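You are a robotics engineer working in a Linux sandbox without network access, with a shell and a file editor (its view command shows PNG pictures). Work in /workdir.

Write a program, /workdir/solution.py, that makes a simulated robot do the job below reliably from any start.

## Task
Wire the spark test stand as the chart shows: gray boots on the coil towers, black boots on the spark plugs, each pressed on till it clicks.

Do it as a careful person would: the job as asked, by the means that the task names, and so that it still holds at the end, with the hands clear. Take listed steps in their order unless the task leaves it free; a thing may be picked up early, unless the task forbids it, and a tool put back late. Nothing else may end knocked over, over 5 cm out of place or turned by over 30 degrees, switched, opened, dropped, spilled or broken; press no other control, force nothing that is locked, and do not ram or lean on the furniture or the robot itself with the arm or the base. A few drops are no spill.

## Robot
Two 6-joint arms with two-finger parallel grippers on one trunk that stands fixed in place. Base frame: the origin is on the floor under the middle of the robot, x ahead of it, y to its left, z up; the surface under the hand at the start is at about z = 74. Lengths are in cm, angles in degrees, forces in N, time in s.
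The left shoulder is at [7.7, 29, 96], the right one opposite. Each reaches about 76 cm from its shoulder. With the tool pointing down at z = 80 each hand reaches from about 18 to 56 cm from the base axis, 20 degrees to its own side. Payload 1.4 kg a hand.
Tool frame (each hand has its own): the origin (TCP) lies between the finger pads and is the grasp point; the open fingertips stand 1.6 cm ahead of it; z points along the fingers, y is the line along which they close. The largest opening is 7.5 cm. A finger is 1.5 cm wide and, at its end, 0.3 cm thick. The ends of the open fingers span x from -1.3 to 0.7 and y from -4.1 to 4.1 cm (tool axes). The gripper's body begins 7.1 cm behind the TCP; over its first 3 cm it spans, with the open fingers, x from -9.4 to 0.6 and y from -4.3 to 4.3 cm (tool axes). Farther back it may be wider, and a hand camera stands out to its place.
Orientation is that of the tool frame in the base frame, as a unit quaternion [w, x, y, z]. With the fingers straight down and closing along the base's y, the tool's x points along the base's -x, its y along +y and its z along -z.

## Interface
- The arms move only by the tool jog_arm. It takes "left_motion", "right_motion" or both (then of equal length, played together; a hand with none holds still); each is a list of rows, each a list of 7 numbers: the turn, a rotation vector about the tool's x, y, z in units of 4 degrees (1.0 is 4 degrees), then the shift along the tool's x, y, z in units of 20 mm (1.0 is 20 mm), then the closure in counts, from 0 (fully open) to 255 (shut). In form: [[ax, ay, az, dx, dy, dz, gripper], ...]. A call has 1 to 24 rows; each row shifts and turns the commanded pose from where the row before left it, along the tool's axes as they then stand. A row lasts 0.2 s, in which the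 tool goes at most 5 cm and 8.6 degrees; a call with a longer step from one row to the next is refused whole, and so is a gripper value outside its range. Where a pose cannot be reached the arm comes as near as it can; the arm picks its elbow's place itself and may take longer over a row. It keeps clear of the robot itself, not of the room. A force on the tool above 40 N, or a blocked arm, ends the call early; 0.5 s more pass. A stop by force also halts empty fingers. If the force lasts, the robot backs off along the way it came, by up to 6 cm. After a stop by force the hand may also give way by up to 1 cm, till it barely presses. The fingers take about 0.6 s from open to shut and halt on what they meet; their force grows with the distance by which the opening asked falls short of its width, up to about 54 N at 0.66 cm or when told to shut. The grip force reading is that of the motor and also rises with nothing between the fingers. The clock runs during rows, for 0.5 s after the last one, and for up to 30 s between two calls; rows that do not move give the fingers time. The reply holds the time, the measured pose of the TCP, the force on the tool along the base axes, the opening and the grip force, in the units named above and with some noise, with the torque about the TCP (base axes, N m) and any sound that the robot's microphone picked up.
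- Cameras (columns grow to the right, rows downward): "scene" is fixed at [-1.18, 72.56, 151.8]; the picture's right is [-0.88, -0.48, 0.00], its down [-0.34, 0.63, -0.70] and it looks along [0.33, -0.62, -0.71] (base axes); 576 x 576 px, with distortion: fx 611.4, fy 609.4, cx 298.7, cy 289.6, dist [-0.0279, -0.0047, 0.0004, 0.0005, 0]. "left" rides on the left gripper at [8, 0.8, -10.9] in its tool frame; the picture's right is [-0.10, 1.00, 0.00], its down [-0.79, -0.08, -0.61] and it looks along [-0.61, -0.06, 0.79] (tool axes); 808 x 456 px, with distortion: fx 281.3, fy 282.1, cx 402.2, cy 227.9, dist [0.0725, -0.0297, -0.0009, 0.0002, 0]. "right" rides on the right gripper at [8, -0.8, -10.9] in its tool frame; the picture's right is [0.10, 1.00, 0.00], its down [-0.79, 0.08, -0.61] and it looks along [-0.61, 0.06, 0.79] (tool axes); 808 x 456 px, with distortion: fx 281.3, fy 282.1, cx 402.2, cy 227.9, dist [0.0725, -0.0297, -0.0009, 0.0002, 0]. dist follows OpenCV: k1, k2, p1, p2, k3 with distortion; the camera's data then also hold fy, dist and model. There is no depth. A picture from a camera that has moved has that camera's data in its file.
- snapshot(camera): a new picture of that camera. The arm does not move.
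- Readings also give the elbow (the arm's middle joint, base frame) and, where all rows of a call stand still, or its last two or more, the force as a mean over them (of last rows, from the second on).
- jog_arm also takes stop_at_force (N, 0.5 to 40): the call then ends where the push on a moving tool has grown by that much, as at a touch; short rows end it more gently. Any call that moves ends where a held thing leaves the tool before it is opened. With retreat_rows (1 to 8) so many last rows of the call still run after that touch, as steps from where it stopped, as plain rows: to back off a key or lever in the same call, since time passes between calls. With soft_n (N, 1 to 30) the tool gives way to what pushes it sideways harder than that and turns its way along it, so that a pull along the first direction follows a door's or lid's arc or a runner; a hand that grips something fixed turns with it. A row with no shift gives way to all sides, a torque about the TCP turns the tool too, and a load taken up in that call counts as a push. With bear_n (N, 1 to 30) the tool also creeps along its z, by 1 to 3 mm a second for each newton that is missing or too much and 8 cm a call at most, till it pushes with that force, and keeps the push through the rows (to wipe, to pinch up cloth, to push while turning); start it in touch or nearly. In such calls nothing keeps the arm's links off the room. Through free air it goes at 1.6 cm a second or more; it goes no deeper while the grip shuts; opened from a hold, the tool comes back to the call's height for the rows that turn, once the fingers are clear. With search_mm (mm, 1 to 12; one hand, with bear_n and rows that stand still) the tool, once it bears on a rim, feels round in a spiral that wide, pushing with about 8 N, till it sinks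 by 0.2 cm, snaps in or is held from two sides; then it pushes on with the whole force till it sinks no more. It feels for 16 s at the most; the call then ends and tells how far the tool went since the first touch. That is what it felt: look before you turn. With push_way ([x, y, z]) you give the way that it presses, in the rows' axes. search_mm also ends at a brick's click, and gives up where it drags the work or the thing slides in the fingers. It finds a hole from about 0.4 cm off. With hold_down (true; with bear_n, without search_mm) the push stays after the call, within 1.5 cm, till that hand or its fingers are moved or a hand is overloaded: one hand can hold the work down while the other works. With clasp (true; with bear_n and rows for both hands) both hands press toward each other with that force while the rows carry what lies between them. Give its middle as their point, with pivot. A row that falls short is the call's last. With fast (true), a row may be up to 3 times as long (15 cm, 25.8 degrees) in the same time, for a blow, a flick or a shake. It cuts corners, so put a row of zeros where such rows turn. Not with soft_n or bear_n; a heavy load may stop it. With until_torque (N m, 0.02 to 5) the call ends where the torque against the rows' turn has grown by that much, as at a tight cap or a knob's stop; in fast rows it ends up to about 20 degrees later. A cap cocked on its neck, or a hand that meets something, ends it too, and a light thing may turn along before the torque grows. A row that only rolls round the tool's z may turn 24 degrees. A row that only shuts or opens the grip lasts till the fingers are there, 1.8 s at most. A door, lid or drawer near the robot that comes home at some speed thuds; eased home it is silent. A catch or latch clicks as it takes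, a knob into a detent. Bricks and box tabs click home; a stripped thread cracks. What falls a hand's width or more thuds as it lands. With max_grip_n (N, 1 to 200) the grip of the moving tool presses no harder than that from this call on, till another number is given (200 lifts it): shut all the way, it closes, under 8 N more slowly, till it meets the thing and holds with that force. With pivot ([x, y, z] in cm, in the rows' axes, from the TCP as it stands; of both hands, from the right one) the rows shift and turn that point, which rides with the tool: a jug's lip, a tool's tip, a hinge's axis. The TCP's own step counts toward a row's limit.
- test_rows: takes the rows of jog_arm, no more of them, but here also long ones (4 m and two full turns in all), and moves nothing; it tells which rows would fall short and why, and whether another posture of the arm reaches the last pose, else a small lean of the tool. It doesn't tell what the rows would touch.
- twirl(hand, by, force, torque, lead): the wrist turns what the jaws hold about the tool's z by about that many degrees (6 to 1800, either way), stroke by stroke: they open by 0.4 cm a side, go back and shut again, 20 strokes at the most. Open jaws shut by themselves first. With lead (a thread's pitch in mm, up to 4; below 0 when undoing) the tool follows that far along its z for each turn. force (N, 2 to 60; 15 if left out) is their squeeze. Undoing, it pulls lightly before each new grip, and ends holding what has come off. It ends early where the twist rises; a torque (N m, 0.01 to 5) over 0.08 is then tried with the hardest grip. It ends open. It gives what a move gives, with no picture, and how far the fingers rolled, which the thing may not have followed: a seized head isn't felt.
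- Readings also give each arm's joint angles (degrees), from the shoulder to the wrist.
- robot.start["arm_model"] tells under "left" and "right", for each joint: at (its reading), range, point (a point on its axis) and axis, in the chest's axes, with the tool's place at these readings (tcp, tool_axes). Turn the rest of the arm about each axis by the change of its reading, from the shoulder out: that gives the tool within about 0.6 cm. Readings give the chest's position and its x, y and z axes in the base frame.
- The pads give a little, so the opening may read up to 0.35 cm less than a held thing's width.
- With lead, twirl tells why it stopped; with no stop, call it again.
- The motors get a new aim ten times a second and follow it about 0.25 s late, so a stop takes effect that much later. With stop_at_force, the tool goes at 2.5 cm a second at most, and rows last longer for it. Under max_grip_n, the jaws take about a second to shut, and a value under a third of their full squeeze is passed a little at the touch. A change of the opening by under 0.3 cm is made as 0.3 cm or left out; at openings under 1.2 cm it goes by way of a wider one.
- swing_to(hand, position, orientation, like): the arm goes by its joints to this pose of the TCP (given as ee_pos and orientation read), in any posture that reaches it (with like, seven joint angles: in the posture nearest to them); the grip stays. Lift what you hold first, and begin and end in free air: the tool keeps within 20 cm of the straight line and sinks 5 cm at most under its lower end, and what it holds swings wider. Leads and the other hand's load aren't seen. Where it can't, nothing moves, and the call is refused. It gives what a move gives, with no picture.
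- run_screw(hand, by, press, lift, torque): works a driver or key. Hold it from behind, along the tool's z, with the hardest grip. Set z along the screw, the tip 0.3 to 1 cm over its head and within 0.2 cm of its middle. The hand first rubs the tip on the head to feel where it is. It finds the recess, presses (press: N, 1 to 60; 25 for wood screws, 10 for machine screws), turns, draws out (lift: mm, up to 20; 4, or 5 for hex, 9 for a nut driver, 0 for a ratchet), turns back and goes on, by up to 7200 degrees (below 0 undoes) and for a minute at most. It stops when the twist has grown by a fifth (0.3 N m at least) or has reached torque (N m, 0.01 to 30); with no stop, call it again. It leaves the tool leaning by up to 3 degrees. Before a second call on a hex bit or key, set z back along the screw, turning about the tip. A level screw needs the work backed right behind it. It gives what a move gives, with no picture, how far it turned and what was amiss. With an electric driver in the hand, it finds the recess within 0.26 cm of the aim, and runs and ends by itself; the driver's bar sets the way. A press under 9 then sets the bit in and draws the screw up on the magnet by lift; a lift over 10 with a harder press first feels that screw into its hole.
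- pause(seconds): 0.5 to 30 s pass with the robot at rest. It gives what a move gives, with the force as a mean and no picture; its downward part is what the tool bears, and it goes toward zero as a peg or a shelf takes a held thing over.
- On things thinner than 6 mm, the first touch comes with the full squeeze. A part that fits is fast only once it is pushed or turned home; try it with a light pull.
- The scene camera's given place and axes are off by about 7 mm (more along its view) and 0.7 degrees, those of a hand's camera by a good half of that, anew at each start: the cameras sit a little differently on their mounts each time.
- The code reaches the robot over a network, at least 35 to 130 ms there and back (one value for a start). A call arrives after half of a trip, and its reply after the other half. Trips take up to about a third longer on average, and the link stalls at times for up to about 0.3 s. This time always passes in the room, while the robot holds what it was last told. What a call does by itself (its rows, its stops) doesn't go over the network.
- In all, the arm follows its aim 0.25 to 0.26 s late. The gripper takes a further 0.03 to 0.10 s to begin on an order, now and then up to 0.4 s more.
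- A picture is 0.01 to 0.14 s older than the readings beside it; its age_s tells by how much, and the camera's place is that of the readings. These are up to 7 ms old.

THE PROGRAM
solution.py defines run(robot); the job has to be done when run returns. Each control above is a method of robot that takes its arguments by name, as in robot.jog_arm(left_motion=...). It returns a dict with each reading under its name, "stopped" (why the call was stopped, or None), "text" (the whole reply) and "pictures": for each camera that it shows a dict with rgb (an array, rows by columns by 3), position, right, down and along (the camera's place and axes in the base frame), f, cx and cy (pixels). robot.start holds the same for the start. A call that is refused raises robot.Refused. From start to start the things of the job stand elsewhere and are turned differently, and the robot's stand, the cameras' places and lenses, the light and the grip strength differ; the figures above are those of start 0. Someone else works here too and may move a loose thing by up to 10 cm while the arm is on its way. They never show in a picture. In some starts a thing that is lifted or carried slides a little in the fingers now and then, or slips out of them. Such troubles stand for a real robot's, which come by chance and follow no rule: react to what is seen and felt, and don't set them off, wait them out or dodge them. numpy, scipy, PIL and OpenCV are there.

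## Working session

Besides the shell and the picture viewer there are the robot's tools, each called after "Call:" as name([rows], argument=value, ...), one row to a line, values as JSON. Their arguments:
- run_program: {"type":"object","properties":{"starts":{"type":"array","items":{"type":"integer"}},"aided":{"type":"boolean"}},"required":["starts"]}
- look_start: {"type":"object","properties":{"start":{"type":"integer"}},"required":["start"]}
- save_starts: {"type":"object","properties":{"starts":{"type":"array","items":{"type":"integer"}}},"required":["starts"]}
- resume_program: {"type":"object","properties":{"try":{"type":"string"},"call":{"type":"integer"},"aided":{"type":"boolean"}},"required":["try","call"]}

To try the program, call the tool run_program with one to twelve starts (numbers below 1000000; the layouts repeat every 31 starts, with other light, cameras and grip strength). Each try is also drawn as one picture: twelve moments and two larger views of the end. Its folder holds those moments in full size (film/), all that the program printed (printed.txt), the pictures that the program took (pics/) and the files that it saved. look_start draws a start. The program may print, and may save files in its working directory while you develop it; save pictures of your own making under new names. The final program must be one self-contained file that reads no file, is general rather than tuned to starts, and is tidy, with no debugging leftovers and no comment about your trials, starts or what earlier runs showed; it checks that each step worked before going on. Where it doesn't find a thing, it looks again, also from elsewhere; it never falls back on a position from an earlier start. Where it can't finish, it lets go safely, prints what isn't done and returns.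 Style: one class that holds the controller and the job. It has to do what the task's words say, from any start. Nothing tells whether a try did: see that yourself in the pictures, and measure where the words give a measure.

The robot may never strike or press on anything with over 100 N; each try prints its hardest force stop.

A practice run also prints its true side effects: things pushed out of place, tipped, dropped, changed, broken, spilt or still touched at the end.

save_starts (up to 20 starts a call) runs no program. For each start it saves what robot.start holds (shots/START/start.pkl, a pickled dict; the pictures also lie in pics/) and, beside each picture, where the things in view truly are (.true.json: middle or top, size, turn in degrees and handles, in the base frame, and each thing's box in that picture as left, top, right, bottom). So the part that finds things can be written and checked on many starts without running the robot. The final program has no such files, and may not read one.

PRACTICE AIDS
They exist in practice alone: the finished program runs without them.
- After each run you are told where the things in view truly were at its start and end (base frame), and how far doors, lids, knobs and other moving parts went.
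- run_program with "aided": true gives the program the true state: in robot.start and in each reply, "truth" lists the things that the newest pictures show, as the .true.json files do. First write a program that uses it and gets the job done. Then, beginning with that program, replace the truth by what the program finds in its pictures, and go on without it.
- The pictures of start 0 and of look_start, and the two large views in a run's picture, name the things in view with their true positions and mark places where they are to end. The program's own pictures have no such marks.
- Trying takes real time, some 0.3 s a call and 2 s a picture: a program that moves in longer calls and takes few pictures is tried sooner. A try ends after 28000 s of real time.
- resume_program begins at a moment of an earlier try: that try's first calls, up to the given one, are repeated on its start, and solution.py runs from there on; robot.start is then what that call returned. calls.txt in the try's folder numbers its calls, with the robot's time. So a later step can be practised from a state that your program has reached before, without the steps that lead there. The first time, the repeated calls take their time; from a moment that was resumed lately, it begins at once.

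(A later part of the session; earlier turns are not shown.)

Call:
run_program(starts=[555,530,552,549,531,547,554,557,529,542])

```text
start 555: the program ran to its end; ended at 1584 s after 1115 calls; force stops 0; side effects: none; picture: runs/037_start555/film.png
truly, at the start (base frame, cm): red ignition lead middle [22.8, 35.1, 74.5]; gray boot middle [19.7, 25.5, 75.0], turned 20.0 degrees; black boot middle [24.0, 24.6, 74.9], turned 101.0 degrees; red ignition lead middle [29.4, -30.2, 74.5]; gray boot middle [23.8, -22.3, 75.0], turned 53.0 degrees; black boot middle [27.3, -19.6, 74.9], turned 98.0 degrees; red ignition lead middle [31.9, 43.4, 74.5]; gray boot middle [31.6, 33.3, 75.0], turned 37.0 degrees; black boot middle [36.0, 33.6, 74.9], turned -170.0 degrees; red ignition lead middle [36.2, -36.4, 74.5]; gray boot middle [32.6, -27.0, 75.0], turned 130.0 degrees; black boot middle [36.9, -25.8, 74.9], turned 30.0 degrees; red ignition lead middle [47.9, 30.4, 74.5]; gray boot middle [48.6, 20.7, 75.1], turned 59.0 degrees; black boot middle [53.1, 21.0, 74.9], turned 93.0 degrees; red ignition lead middle [50.1, -22.5, 74.5]
truly, at the end (base frame, cm): red ignition lead middle [24.6, 1.5, 82.8]; gray boot middle [30.8, 6.0, 77.8], turned -65.0 degrees; black boot middle [36.7, -2.0, 84.4], turned 91.0 degrees; red ignition lead middle [24.7, -3.7, 81.9]; gray boot middle [30.8, -2.0, 77.8], turned -104.0 degrees; black boot middle [36.7, -6.0, 84.4], turned 83.0 degrees; red ignition lead middle [24.2, 15.4, 82.1]; gray boot middle [30.8, 10.0, 77.8], turned -36.0 degrees; black boot middle [36.7, 18.0, 84.4], turned 94.0 degrees; red ignition lead middle [24.5, -9.1, 83.0]; gray boot middle [30.8, -6.0, 77.8], turned 137.0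 degrees; black boot middle [36.7, -10.0, 84.4], turned 89.0 degrees; red ignition lead middle [24.8, 12.9, 81.4]; gray boot middle [30.8, 18.0, 77.8], turned 91.0 degrees; black boot middle [36.7, 10.0, 84.4], turned 92.0 degrees; red ignition lead middle [25.2, 2.7, 82.7]
All leads are wired.
op 22 t 1584.1 real 2660 16 on

start 530: the program ran to its end; ended at 1957 s after 1285 calls; force stops 0; side effects: none; picture: runs/037_start530/film.png
truly, at the start (base frame, cm): red ignition lead middle [22.9, 21.6, 74.5]; gray boot middle [18.2, 12.7, 75.0], turned 11.0 degrees; black boot middle [22.3, 11.0, 74.9], turned 163.0 degrees; red ignition lead middle [32.1, -48.2, 74.5]; gray boot middle [24.2, -42.1, 75.0], turned 44.0 degrees; black boot middle [27.5, -38.5, 74.9], turned 55.0 degrees; red ignition lead middle [26.6, 12.2, 74.5]; gray boot middle [24.8, 2.1, 75.1], turned 51.0 degrees; black boot middle [29.3, 2.2, 74.9], turned 136.0 degrees; red ignition lead middle [41.6, -43.1, 74.9]; gray boot middle [36.2, -35.1, 75.0], turned -140.0 degrees; black boot middle [37.8, -33.6, 74.9], turned -144.0 degrees; red ignition lead middle [54.5, 17.3, 74.5]; gray boot middle [49.8, 8.4, 75.0], turned 46.0 degrees; black boot middle [53.9, 6.7, 74.9], turned -10.0 degrees; red ignition lead middle [51.3, -39.2, 74.5]
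truly, at the end (base frame, cm): red ignition lead middle [24.3, 0.4, 82.1]; gray boot middle [30.8, -5.0, 77.8], turned -75.0 degrees; black boot middle [36.7, 3.0, 84.3], turned 95.0 degrees; red ignition lead middle [24.4, -20.8, 82.3]; gray boot middle [30.8, -17.0, 77.8], turned -69.0 degrees; black boot middle [36.7, -21.0, 84.3], turned -19.0 degrees; red ignition lead middle [25.0, -13.2, 82.4]; gray boot middle [30.8, -9.0, 77.8], turned -139.0 degrees; black boot middle [36.7, -17.0, 84.4], turned 117.0 degrees; red ignition lead middle [24.9, -18.4, 81.9]; gray boot middle [30.8, -25.0, 77.8], turned 90.0 degrees; black boot middle [36.7, -13.1, 84.4], turned 92.0 degrees; red ignition lead middle [24.6, -1.7, 81.9]; gray boot middle [30.7, 3.0, 77.8], turned -110.0 degrees; black boot middle [36.7, -5.0, 84.4], turned 96.0 degrees; red ignition lead middle [24.6, -10.6, 82.9]
move E 4: the fingers didn't get down beside the boot
move H H: the boot isn't where it was seen
All leads are wired.
op 24 t 1956.9 real 3231 16 on

start 552: the program ran to its end; ended at 1638 s after 1100 calls; force stops 0; side effects: none; picture: runs/037_start552/film.png
truly, at the start (base frame, cm): red ignition lead middle [27.2, 39.2, 74.6]; gray boot middle [24.1, 28.7, 75.0], turned 178.0 degrees; black boot middle [33.7, 30.0, 75.0], turned -76.0 degrees; red ignition lead middle [22.2, -30.1, 74.5]; gray boot middle [21.2, -20.0, 75.0], turned 10.0 degrees; black boot middle [25.6, -20.1, 74.9], turned 18.0 degrees; red ignition lead middle [48.8, 20.7, 74.8]; gray boot middle [45.3, 11.9, 75.1], turned 155.0 degrees; red ignition lead middle [30.5, -36.2, 74.5]; gray boot middle [32.5, -26.2, 75.0], turned -6.0 degrees; black boot middle [36.7, -27.5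, 74.9], turned 1.0 degrees; red ignition lead middle [30.6, 32.7, 74.5]; gray boot middle [35.2, 22.9, 75.0], turned 47.0 degrees; black boot middle [41.9, 30.8, 74.9], turned -118.0 degrees; red ignition lead middle [46.3, -27.6, 74.5]; gray boot middle [47.4, -17.6, 75.0], turned -1.0 degrees
truly, at the end (base frame, cm): red ignition lead middle [24.7, -3.1, 82.6]; gray boot middle [30.8, 1.0, 77.8], turned -19.0 degrees; black boot middle [36.7, -6.9, 84.4], turned 91.0 degrees; red ignition lead middle [25.2, -2.6, 82.8]; gray boot middle [30.8, -3.0, 77.8], turned -49.0 degrees; black boot middle [36.7, 1.0, 84.4], turned -70.0 degrees; red ignition lead middle [25.0, 10.0, 81.5]; gray boot middle [30.8, 9.0, 77.8], turned -135.0 degrees; black boot middle [36.7, 9.0, 84.4], turned 110.0 degrees; red ignition lead middle [24.4, -10.8, 82.2]; gray boot middle [30.8, -7.0, 77.8], turned 18.0 degrees; black boot middle [36.7, -11.0, 84.3], turned 71.0 degrees; red ignition lead middle [24.3, 10.4, 82.2]; gray boot middle [30.8, 5.0, 77.8], turned 66.0 degrees; black boot middle [36.7, 13.0, 84.4], turned 97.0 degrees; red ignition lead middle [24.8, -8.6, 82.2]
All leads are wired.
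op 22 t 1638.0 real 2698 16 on

start 549: the program ran to its end; ended at 1692 s after 1168 calls; force stops 0; side effects: none; picture: runs/037_start549/film.png
truly, at the start (base frame, cm): red ignition lead middle [27.7, 16.6, 75.1]; gray boot middle [23.1, 7.7, 75.0], turned 147.0 degrees; black boot middle [27.4, 6.1, 74.8], turned 162.0 degrees; red ignition lead middle [29.7, -30.5, 74.5]; gray boot middle [22.6, -23.3, 75.0], turned 48.0 degrees; black boot middle [26.0, -20.5, 74.9], turned 129.0 degrees; red ignition lead middle [30.7, 30.8, 74.5]; gray boot middle [31.5, 20.8, 75.0], turned -164.0 degrees; black boot middle [35.8, 21.6, 74.9], turned 53.0 degrees; red ignition lead middle [37.7, -41.4, 74.5]; gray boot middle [32.2, -32.9, 75.1], turned -106.0 degrees; black boot middle [35.0, -31.3, 74.9], turned -157.0 degrees; red ignition lead middle [46.8, 23.1, 74.5]; gray boot middle [45.7, 13.0, 75.0], turned 32.0 degrees; black boot middle [49.9, 13.1, 74.9], turned 8.0 degrees; red ignition lead middle [50.1, -45.1, 74.9]
truly, at the end (base frame, cm): red ignition lead middle [24.6, -8.4, 82.7]; gray boot middle [30.8, -4.0, 77.8], turned -90.0 degrees; black boot middle [36.7, -11.9, 84.3], turned 122.0 degrees; red ignition lead middle [24.4, -15.7, 82.5]; gray boot middle [30.7, -12.0, 77.8], turned -88.0 degrees; black boot middle [36.7, -16.0, 84.4], turned -51.0 degrees; red ignition lead middle [24.3, 5.3, 82.2]; gray boot middle [30.8, 0.0, 77.8], turned -128.0 degrees; black boot middle [36.7, 8.0, 84.4], turned 91.0 degrees; red ignition lead middle [24.4, -19.6, 82.4]; gray boot middle [30.8, -16.0, 77.8], turned 161.0 degrees; black boot middle [36.7, -20.0, 84.4], turned 90.0 degrees; red ignition lead middle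 [24.7, 6.0, 82.0]; gray boot middle [30.8, 4.0, 77.8], turned 92.0 degrees; black boot middle [36.7, 4.0, 84.4], turned 91.0 degrees; red ignition lead middle [24.8, -13.8, 82.5]
All leads are wired.
op 22 t 1691.9 real 2861 16 on

start 531: the program ran to its end; ended at 1708 s after 1161 calls; force stops 0; side effects: none; picture: runs/037_start531/film.png
truly, at the start (base frame, cm): red ignition lead middle [28.5, 28.6, 74.5]; gray boot middle [24.4, 19.3, 75.0], turned 14.0 degrees; black boot middle [28.6, 18.0, 74.9], turned 95.0 degrees; red ignition lead middle [28.5, -44.6, 74.5]; gray boot middle [21.8, -37.0, 75.0], turned 45.0 degrees; black boot middle [25.5, -34.4, 74.9], turned -151.0 degrees; red ignition lead middle [36.3, 25.9, 74.5]; gray boot middle [33.3, 16.2, 75.0], turned 21.0 degrees; black boot middle [37.6, 15.4, 74.9], turned 101.0 degrees; red ignition lead middle [22.7, -34.1, 75.3]; gray boot middle [21.7, -24.0, 75.1], turned 13.0 degrees; black boot middle [26.3, -24.4, 74.9], turned -5.0 degrees; red ignition lead middle [44.3, 23.0, 74.5]; gray boot middle [42.3, 13.1, 75.0], turned 27.0 degrees; black boot middle [46.7, 12.7, 74.9], turned 107.0 degrees; red ignition lead middle [50.0, -35.7, 74.5]
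truly, at the end (base frame, cm): red ignition lead middle [24.3, 0.3, 82.1]; gray boot middle [30.8, -5.0, 77.8], turned 103.0 degrees; black boot middle [36.7, 3.0, 84.4], turned 93.0 degrees; red ignition lead middle [24.3, -20.8, 82.2]; gray boot middle [30.8, -17.0, 77.8], turned 129.0 degrees; black boot middle [36.6, -21.0, 84.3], turned 67.0 degrees; red ignition lead middle [24.7, -13.9, 82.2]; gray boot middle [30.8, -9.0, 77.8], turned 110.0 degrees; black boot middle [36.7, -17.0, 84.4], turned 91.0 degrees; red ignition lead middle [25.4, -13.3, 82.4]; gray boot middle [30.8, -13.0, 77.8], turned -91.0 degrees; black boot middle [36.7, -9.0, 84.4], turned -13.0 degrees; red ignition lead middle [24.7, 1.1, 81.8]; gray boot middle [30.8, -1.0, 77.8], turned -100.0 degrees; black boot middle [36.7, -1.0, 84.4], turned 92.0 degrees; red ignition lead middle [24.8, -18.6, 82.2]
move B B: the boot wouldn't go on
All leads are wired.
op 23 t 1707.5 real 2934 16 on

start 547: the program ran to its end; ended at 1402 s after 1009 calls; force stops 0; side effects: none; picture: runs/037_start547/film.png
truly, at the start (base frame, cm): red ignition lead middle [34.0, 44.2, 74.5]; gray boot middle [29.5, 35.2, 75.0], turned 12.0 degrees; black boot middle [33.6, 33.7, 74.9], turned 93.0 degrees; red ignition lead middle [27.7, -19.2, 74.5]; gray boot middle [27.8, -9.1, 75.0], turned 4.0 degrees; black boot middle [32.2, -9.6, 74.9], turned 12.0 degrees; red ignition lead middle [40.4, 39.0, 74.5]; gray boot middle [37.9, 29.2, 75.0], turned 24.0 degrees; black boot middle [42.3, 28.6, 74.9], turned 105.0 degrees; red ignition lead middle [39.8, -36.1, 74.5]; gray boot middle [36.8, -26.4, 75.0], turned 22.0 degrees; black boot middle [41.2, -25.6, 74.9],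 turned 30.0 degrees; red ignition lead middle [47.9, 36.6, 74.5]; gray boot middle [46.2, 26.6, 75.0], turned 29.0 degrees; black boot middle [50.6, 26.4, 74.9], turned 109.0 degrees; red ignition lead middle [47.5, -34.2, 74.5]
truly, at the end (base frame, cm): red ignition lead middle [29.7, 16.2, 81.9]; gray boot middle [35.8, 14.0, 77.8], turned -70.0 degrees; black boot middle [41.7, 14.0, 84.4], turned 91.0 degrees; red ignition lead middle [30.4, 2.2, 82.8]; gray boot middle [35.8, 2.0, 77.8], turned -131.0 degrees; black boot middle [41.7, 6.0, 84.4], turned 86.0 degrees; red ignition lead middle [29.8, 1.6, 82.6]; gray boot middle [35.8, 6.0, 77.8], turned -16.0 degrees; black boot middle [41.7, -1.9, 84.4], turned 90.0 degrees; red ignition lead middle [29.4, -5.9, 82.3]; gray boot middle [35.8, -2.0, 77.8], turned -152.0 degrees; black boot middle [41.7, -6.0, 84.4], turned 89.0 degrees; red ignition lead middle [29.3, 15.4, 82.1]; gray boot middle [35.8, 10.0, 77.8], turned -6.0 degrees; black boot middle [41.7, 18.0, 84.4], turned 95.0 degrees; red ignition lead middle [29.3, -9.6, 82.3]
All leads are wired.
op 22 t 1402.3 real 2343 16 on

start 554: the program ran to its end; ended at 1564 s after 1090 calls; force stops 0; side effects: none; picture: runs/037_start554/film.png
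truly, at the start (base frame, cm): red ignition lead middle [21.8, 24.8, 74.5]; gray boot middle [23.7, 14.9, 75.0], turned -168.0 degrees; black boot middle [28.0, 16.2, 74.9], turned -158.0 degrees; red ignition lead middle [26.8, -38.6, 74.5]; gray boot middle [25.4, -28.6, 75.0], turned 13.0 degrees; black boot middle [29.9, -28.5, 74.9], turned 20.0 degrees; red ignition lead middle [35.8, 30.9, 74.5]; gray boot middle [36.2, 20.8, 75.0], turned 40.0 degrees; black boot middle [40.5, 21.5, 74.9], turned 121.0 degrees; red ignition lead middle [41.5, -39.3, 74.9]; gray boot middle [35.4, -32.2, 75.1], turned 17.0 degrees; black boot middle [36.6, -30.2, 74.9], turned 25.0 degrees; red ignition lead middle [57.5, 25.4, 74.5]; gray boot middle [59.4, 17.3, 75.0], turned 4.0 degrees; black boot middle [63.8, 16.7, 74.9], turned 172.0 degrees; red ignition lead middle [43.9, -39.4, 75.4]
truly, at the end (base frame, cm): red ignition lead middle [29.7, -3.5, 82.8]; gray boot middle [35.8, 1.0, 77.8], turned -42.0 degrees; black boot middle [41.7, -7.0, 84.4], turned 90.0 degrees; red ignition lead middle [30.3, -2.8, 82.9]; gray boot middle [35.8, -3.0, 77.8], turned -111.0 degrees; black boot middle [41.7, 1.0, 84.4], turned 86.0 degrees; red ignition lead middle [29.4, 9.7, 82.7]; gray boot middle [35.8, 5.0, 77.8], turned 1.0 degrees; black boot middle [41.7, 13.0, 84.4], turned -104.0 degrees; red ignition lead middle [29.8, -11.9, 83.0]; gray boot middle [35.8, -11.0, 77.8], turned -94.0 degrees; black boot middle [41.7, -15.0, 84.4], turned -59.0 degrees; red ignition lead middle [29.9, 6.6, 80.8]; gray boot middle [35.8, 9.0, 77.8], turned 90.0 degrees; black boot middle [41.7, 9.0, 84.3], turned 101.0 degrees; red ignition lead middle [30.1, -9.1, 83.7]
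All leads are wired.
op 22 t 1563.7 real 2703 16 on

start 557: the program ran to its end; ended at 2140 s after 1180 calls; force stops 1, the hardest at 40 N; side effects: none; picture: runs/037_start557/film.png
truly, at the start (base frame, cm): red ignition lead middle [24.6, 30.6, 74.5]; gray boot middle [25.8, 20.6, 75.0], turned 45.0 degrees; black boot middle [30.2, 21.6, 74.9], turned -170.0 degrees; red ignition lead middle [33.2, -40.0, 74.5]; gray boot middle [27.3, -31.8, 75.0], turned 42.0 degrees; black boot middle [31.2, -29.6, 74.9], turned 35.0 degrees; red ignition lead middle [34.6, 19.6, 74.5]; gray boot middle [28.7, 11.2, 75.0], turned -2.0 degrees; black boot middle [32.7, 9.4, 74.9], turned 76.0 degrees; red ignition lead middle [30.7, -31.1, 74.7]; gray boot middle [25.2, -22.2, 75.1], turned 40.0 degrees; black boot middle [29.6, -21.3, 74.9], turned 21.0 degrees; red ignition lead middle [53.6, 30.7, 74.7]; gray boot middle [44.4, 26.1, 75.2], turned -119.0 degrees; black boot middle [48.7, 20.9, 74.9], turned -11.0 degrees; red ignition lead middle [57.3, -31.4, 75.8]
truly, at the end (base frame, cm): red ignition lead middle [29.1, 5.2, 82.1]; gray boot middle [35.6, 0.0, 77.8], turned -77.0 degrees; black boot middle [41.7, 8.0, 84.4], turned 92.0 degrees; red ignition lead middle [29.3, -19.7, 82.2]; gray boot middle [35.8, -16.0, 77.8], turned 104.0 degrees; black boot middle [41.7, -20.0, 84.4], turned 86.0 degrees; red ignition lead middle [30.0, -8.5, 82.6]; gray boot middle [35.8, -4.0, 77.8], turned -67.0 degrees; black boot middle [41.7, -12.0, 84.4], turned 97.0 degrees; red ignition lead middle [30.2, -17.8, 82.3]; gray boot middle [35.8, -12.0, 77.8], turned -100.0 degrees; black boot middle [41.7, -16.0, 84.4], turned 87.0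 degrees; red ignition lead middle [29.9, 7.9, 82.1]; gray boot middle [35.8, 8.0, 77.8], turned -68.0 degrees; red ignition lead middle [29.8, -6.5, 82.7]; gray boot middle [35.8, -8.0, 77.8], turned 123.0 degrees
move A A: the arm was stopped on its way
move B 2: the boot has come off 3
move E E: the boot isn't where it was seen
move A 3: the black boot wasn't found
move A 3: the black boot wasn't found
move A 3: the black boot wasn't found
move A 3: the black boot wasn't found
move A 3: the black boot wasn't found
move A 3: the black boot wasn't found
move A 3: the black boot wasn't found
move A 3: the black boot wasn't found
Not done: the black boot of lead A on 3.
op 32 t 2139.5 real 3669 15 on

start 529: the program ran to its end; ended at 1648 s after 1164 calls; force stops 0; side effects: none; picture: runs/037_start529/film.png
truly, at the start (base frame, cm): red ignition lead middle [36.8, 38.7, 74.5]; gray boot middle [34.7, 28.8, 75.0], turned 7.0 degrees; black boot middle [39.1, 28.4, 74.9], turned 10.0 degrees; red ignition lead middle [36.6, -25.0, 74.5]; gray boot middle [32.1, -16.0, 75.0], turned 29.0 degrees; black boot middle [36.2, -14.4, 74.9], turned 51.0 degrees; red ignition lead middle [33.3, 26.5, 75.0]; gray boot middle [29.9, 16.9, 75.1], turned 149.0 degrees; black boot middle [34.3, 16.2, 74.9], turned 166.0 degrees; red ignition lead middle [48.8, -32.8, 75.1]; gray boot middle [41.8, -25.6, 75.2], turned -63.0 degrees; black boot middle [44.3, -23.3, 75.0], turned -54.0 degrees; red ignition lead middle [56.2, 39.4, 74.5]; gray boot middle [49.7, 31.6, 75.0], turned -2.0 degrees; black boot middle [53.4, 29.2, 74.9], turned 79.0 degrees; red ignition lead middle [56.2, -21.1, 74.7]
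truly, at the end (base frame, cm): red ignition lead middle [34.3, 15.3, 82.2]; gray boot middle [40.8, 10.0, 77.8], turned -52.0 degrees; black boot middle [46.7, 18.0, 84.3], turned 98.0 degrees; red ignition lead middle [35.3, 2.7, 82.8]; gray boot middle [40.8, 2.0, 77.8], turned -164.0 degrees; black boot middle [46.7, 6.0, 84.4], turned 91.0 degrees; red ignition lead middle [34.8, 1.7, 82.9]; gray boot middle [40.8, 5.9, 77.8], turned -77.0 degrees; black boot middle [46.7, -2.0, 84.4], turned 91.0 degrees; red ignition lead middle [34.4, -6.1, 81.8]; gray boot middle [40.8, -2.0, 77.8], turned 179.0 degrees; black boot middle [46.7, -6.0, 84.4], turned 90.0 degrees; red ignition lead middle [34.7, 16.1, 81.9]; gray boot middle [40.8, 14.0, 77.8], turned 69.0 degrees; black boot middle [46.7, 14.0, 84.4], turned 92.0 degrees; red ignition lead middle [35.0, -3.2, 81.9]
move D 5: the boot wouldn't go on
All leads are wired.
op 23 t 1647.5 real 2957 16 on

start 542: the program ran to its end; ended at 1393 s after 1028 calls; force stops 0; side effects: none; picture: runs/037_start542/film.png
truly, at the start (base frame, cm): red ignition lead middle [22.9, 22.2, 74.5]; gray boot middle [25.1, 12.4, 75.0], turned 51.0 degrees; black boot middle [29.3, 13.8, 74.9], turned 132.0 degrees; red ignition lead middle [29.8, -28.3, 74.5]; gray boot middle [28.2, -18.4, 75.0], turned 16.0 degrees; black boot middle [32.7, -18.1, 74.9], turned 143.0 degrees; red ignition lead middle [36.9, 29.0, 74.5]; gray boot middle [37.2, 18.9, 75.0], turned 40.0 degrees; black boot middle [41.6, 19.4, 74.9], turned 120.0 degrees; red ignition lead middle [35.9, -37.8, 74.6]; gray boot middle [29.1, -29.8, 75.4], turned 166.0 degrees; black boot middle [35.4, -27.0, 74.9], turned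 17.0 degrees; red ignition lead middle [57.4, 20.7, 74.5]; gray boot middle [52.4, 11.9, 75.0], turned 9.0 degrees; black boot middle [56.5, 10.2, 74.9], turned 89.0 degrees; red ignition lead middle [63.2, -30.8, 74.5]
truly, at the end (base frame, cm): red ignition lead middle [29.7, -8.6, 82.5]; gray boot middle [35.8, -4.0, 77.8], turned 79.0 degrees; black boot middle [41.7, -12.0, 84.4], turned 93.0 degrees; red ignition lead middle [29.3, -19.7, 82.3]; gray boot middle [35.8, -16.0, 77.8], turned -155.0 degrees; black boot middle [41.7, -20.1, 84.4], turned 88.0 degrees; red ignition lead middle [29.3, 5.3, 82.1]; gray boot middle [35.8, 0.0, 77.8], turned -45.0 degrees; black boot middle [41.7, 8.0, 84.4], turned 96.0 degrees; red ignition lead middle [29.4, -15.9, 82.4]; gray boot middle [35.8, -12.0, 77.8], turned -99.0 degrees; black boot middle [41.7, -16.1, 84.4], turned -90.0 degrees; red ignition lead middle [29.7, 6.1, 81.9]; gray boot middle [35.8, 4.0, 77.8], turned 75.0 degrees; black boot middle [41.7, 4.0, 84.4], turned 93.0 degrees; red ignition lead middle [29.8, -13.7, 82.2]
move A A: the fingers missed the cable
All leads are wired.
op 23 t 1392.6 real 2356 16 on
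```

```bash
cd /workdir; grep -n "== op\|#\|!!" runs/037_start557/log.txt | head -150; wc -l src/*.py
```

```text
9:== op 0 D->D c10 t20 real 21
23:    # LEAD look 8 g[-6.96 17.31  0.75] yaw-106 up0 m1.01 wing 1 crossed False ends 2 others 3
61:      !! call 48 None ['heard: snap']
67:== op 1 D->5 c53 t90 real 146
73:    # BLACK look 16 b[-3.06  9.68  0.85] yaw18 up-1 m1.04
110:== op 2 C->C c88 t133 real 209
123:    # LEAD look 26 g[-10.6   26.84   0.67] yaw-69 up1 m1.04 wing 1 crossed False ends 2 others 2
161:      !! call 126 None ['heard: snap']
167:== op 3 C->4 c131 t199 real 315
173:    # BLACK look 34 b[-3.06 12.85  0.85] yaw16 up-1 m1.03
211:== op 4 B->B c168 t246 real 405
223:    # LEAD look 44 g[21.29 27.71  0.72] yaw-54 up-3 m1.04 wing 1 crossed False ends 2 others 1
261:      !! call 207 None ['heard: snap']
267:== op 5 B->3 c212 t313 real 525
273:    # BLACK look 52 b[-3.02 18.38  1.  ] yaw21 up-4 m1.04
310:== op 6 A->A c248 t360 real 614
321:    # LEAD look 62 g[-3.28  4.47  1.12] yaw2 up3 m0.86 wing -1 crossed False ends 1 others 0
322:    # PINCHPLAN cost 2.10 [-13.28   3.22   1.87] y39 l10 p-0
334:      !! call 269 stopped in row 3 (left hand): the force on the tool passed its limit at 40 N (the readings are from after the stop); the commanded pose is now the measured one ['stopped in row 3 (left hand): the force on the tool passed its limit at 40 N (the readings are from after the stop); the commanded pose is now the measured one']
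336:    # NOTE c269 look 65 the arm was stopped on its way
339:== op 7 A->A c273 t401 real 712
340:      !! swing 275
362:    # LEAD look 74 g[-2.92  8.87  1.43] yaw-12 up-0 m0.94 wing -1 crossed False ends 1 others 0
363:    # PINCHPLAN cost 1.98 [-9.74  9.05  1.87] y9 l-10 p-0
365:    # PINCH look 75
369:      !! call 301 stopped in row 2 (left hand): the force on the tool changed by as much as was asked; the commanded pose now lies on the row's line, as far along as the tool got ["stopped in row 2 (left hand): the force on the tool changed by as much as was asked; the commanded pose now lies on the row's line, as far along as the tool got"]
375:      !! swing 310
398:    # LEAD look 84 g[-6.62 10.09  3.55] yaw-87 up-7 m0.97 wing 1 crossed False ends 2 others 1
400:    # PINCHPLAN cost 0.68 [-0.68 21.48  1.88] y77 l5 p12
402:    # PINCH look 85
406:      !! call 334 stopped in row 3 (left hand): the force on the tool changed by as much as was asked; the commanded pose now lies on the row's line, as far along as the tool got ["stopped in row 3 (left hand): the force on the tool changed by as much as was asked; the commanded pose now lies on the row's line, as far along as the tool got"]
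412:      !! swing 344
423:    # LEAD look 89 g[-5.86 28.89  0.65] yaw-95 up-2 m1.04 wing 1 crossed False ends 2 others 0
461:      !! call 383 None ['heard: snap']
472:    # BLACK look 97 b[-1.76 21.96  0.77] yaw18 up-1 m1.01
474:== op 8 B->2 c392 t622 real 1054
479:    # NOTE c395 look 98 the boot has come off 3
482:== op 9 B->2 c398 t633 real 1063
488:    # BLACK look 100 b[-1.79 21.98  0.79] yaw18 up-2 m1.01
526:      !! call 436 None ['heard: snap']
532:== op 10 C->1 c441 t688 real 1145
574:      !! call 477 None ['heard: snap']
580:== op 11 D->3 c482 t731 real 1225
622:== op 12 E->E c516 t768 real 1291
636:    # LEAD look 120 g[-11.71 -16.78   1.32] yaw118 up6 m0.71 wing -1 crossed False ends 2 others 3
641:    # NOTE c529 look 121 the boot isn't where it was seen
644:== op 13 E->E c531 t807 real 1339
657:    # LEAD look 125 g[ 18.73 -15.81   0.9 ] yaw89 up-4 m0.90 wing -1 crossed False ends 2 others 3
697:      !! call 572 None ['heard: snap']
703:== op 14 E->4 c577 t879 real 1478
709:    # BLACK look 133 b[ -3.79 -11.78   0.86] yaw-31 up-2 m1.04
747:      !! call 614 None ['heard: snap']
753:== op 15 F->F c619 t933 real 1574
766:    # LEAD look 143 g[-11.04 -16.4    0.85] yaw96 up2 m0.99 wing -1 crossed False ends 2 others 2
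806:      !! call 661 None ['heard: snap']
812:== op 16 F->5 c665 t1006 real 1710
818:    # BLACK look 151 b[ -3.08 -13.14   0.81] yaw-21 up-1 m1.02
857:== op 17 G->G c703 t1057 real 1806
869:    # LEAD look 161 g[ -9.15 -26.18   1.01] yaw114 up-1 m1.01 wing -1 crossed False ends 2 others 1
871:    # PINCHPLAN cost 0.65 [  0.45 -36.48   1.66] y-75 l0 p-0
884:    # LAY (-1, -0.0)
901:    # LEAD look 168 g[ -3.11 -26.31   0.71] yaw91 up-3 m1.04 wing -1 crossed False ends 2 others 1
940:      !! call 767 None ['heard: snap']
946:== op 18 G->6 c772 t1164 real 2027
952:    # BLACK look 176 b[ -2.92 -14.56   0.87] yaw-0 up0 m1.04
991:== op 19 H->H c812 t1217 real 2131
1002:    # LEAD look 186 g[ 18.42 -26.77   0.61] yaw121 up-1 m1.04 wing -1 crossed False ends 2 others 0
1004:    # PINCHPLAN cost 0.79 [ 25.12 -37.97   1.93] y-59 l5 p24
1017:    # LAY (-1, -0.0)
1033:    # LEAD look 193 g[ -3.03 -26.54   0.78] yaw91 up-2 m1.04 wing -1 crossed False ends 2 others 0
1072:      !! call 879 None ['heard: snap']
1083:    # BLACK look 201 b[ -2.08 -22.28   0.77] yaw-20 up-2 m1.04
1085:== op 20 G->8 c887 t1338 real 2353
1125:      !! call 922 None ['heard: snap']
1131:== op 21 F->7 c927 t1386 real 2451
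1175:      !! call 966 None ['heard: snap']
1181:== op 22 D->6 c971 t1432 real 2555
1221:      !! call 1005 None ['heard: snap']
1227:== op 23 H->5 c1010 t1474 real 2655
1233:    # BLACK look 218 b[ -2.06 -22.28   0.77] yaw-20 up-2 m1.04
1270:      !! call 1048 None ['heard: snap']
1276:== op 24 A->3 c1053 t1534 real 2759
1293:    # NOTE c1066 look 230 the black boot wasn't found
1296:== op 25 A->3 c1069 t1611 real 2867
1312:    # NOTE c1081 look 236 the black boot wasn't found
1315:== op 26 A->3 c1083 t1679 real 2969
1331:    # NOTE c1095 look 242 the black boot wasn't found
1334:== op 27 A->3 c1097 t1753 real 3086
1350:    # NOTE c1109 look 248 the black boot wasn't found
1353:== op 28 A->3 c1111 t1832 real 3211
1369:    # NOTE c1123 look 254 the black boot wasn't found
1372:== op 29 A->3 c1125 t1901 real 3312
1388:    # NOTE c1137 look 260 the black boot wasn't found
1391:== op 30 inspect look 261
1404:    # INSPECT 1:2.25 2:2.28 4:2.21 5:2.23 6:2.22 7:2.29 8:2.26 A:1.63 B:1.72 C:1.61 D:1.72 E:1.76 F:1.73 G:1.73 H:1.74
1405:== op 31 A->3 c1151 t1990 real 3445
1421:    # NOTE c1163 look 271 the black boot wasn't found
1424:== op 32 A->3 c1165 t2060 real 3551
1440:    # NOTE c1177 look 277 the black boot wasn't found
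    59 src/a_head.py
   259 src/b_vision.py
    84 src/c_arm.py
    65 src/d_hand.py
   109 src/e_stand.py
   259 src/f_boots.py
   118 src/f_cables.py
    61 src/g_calib.py
   183 src/h_space.py
   837 src/j_job.py
  2034 total
```

```bash
cd /workdir; ls runs/037_start557 | head -50; ls runs/037_start557/film; cat runs/037_start557/printed.txt | tail -40
```

```text
calls.txt
ck00.pkl
ck02.pkl
ck04.pkl
ck06.pkl
ck08.pkl
ck10.pkl
ck11.pkl
ck12.pkl
ck15.pkl
ck17.pkl
ck19.pkl
ck20.pkl
ck21.pkl
ck22.pkl
ck23.pkl
ck24.pkl
film
film.png
leads008.pkl
leads026.pkl
leads044.pkl
leads062.pkl
leads074.pkl
leads084.pkl
leads089.pkl
leads120.pkl
leads125.pkl
leads143.pkl
leads161.pkl
leads168.pkl
leads186.pkl
leads193.pkl
log.txt
pics
printed.txt
solution.py
v001.pkl
v002.pkl
v003.pkl
v004.pkl
v005.pkl
v006.pkl
v007.pkl
v008.pkl
v009.pkl
v010.pkl
v011.pkl
v012.pkl
v013.pkl
00_0s.png
01_53s.png
02_114s.png
03_189s.png
04_302s.png
05_472s.png
06_727s.png
07_898s.png
08_1109s.png
09_1372s.png
10_1786s.png
11_2140s.png
move A A: the arm was stopped on its way
move B 2: the boot has come off 3
move E E: the boot isn't where it was seen
move A 3: the black boot wasn't found
move A 3: the black boot wasn't found
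move A 3: the black boot wasn't found
move A 3: the black boot wasn't found
move A 3: the black boot wasn't found
move A 3: the black boot wasn't found
move A 3: the black boot wasn't found
move A 3: the black boot wasn't found
Not done: the black boot of lead A on 3.
op 32 t 2139.5 real 3669 15 on
```

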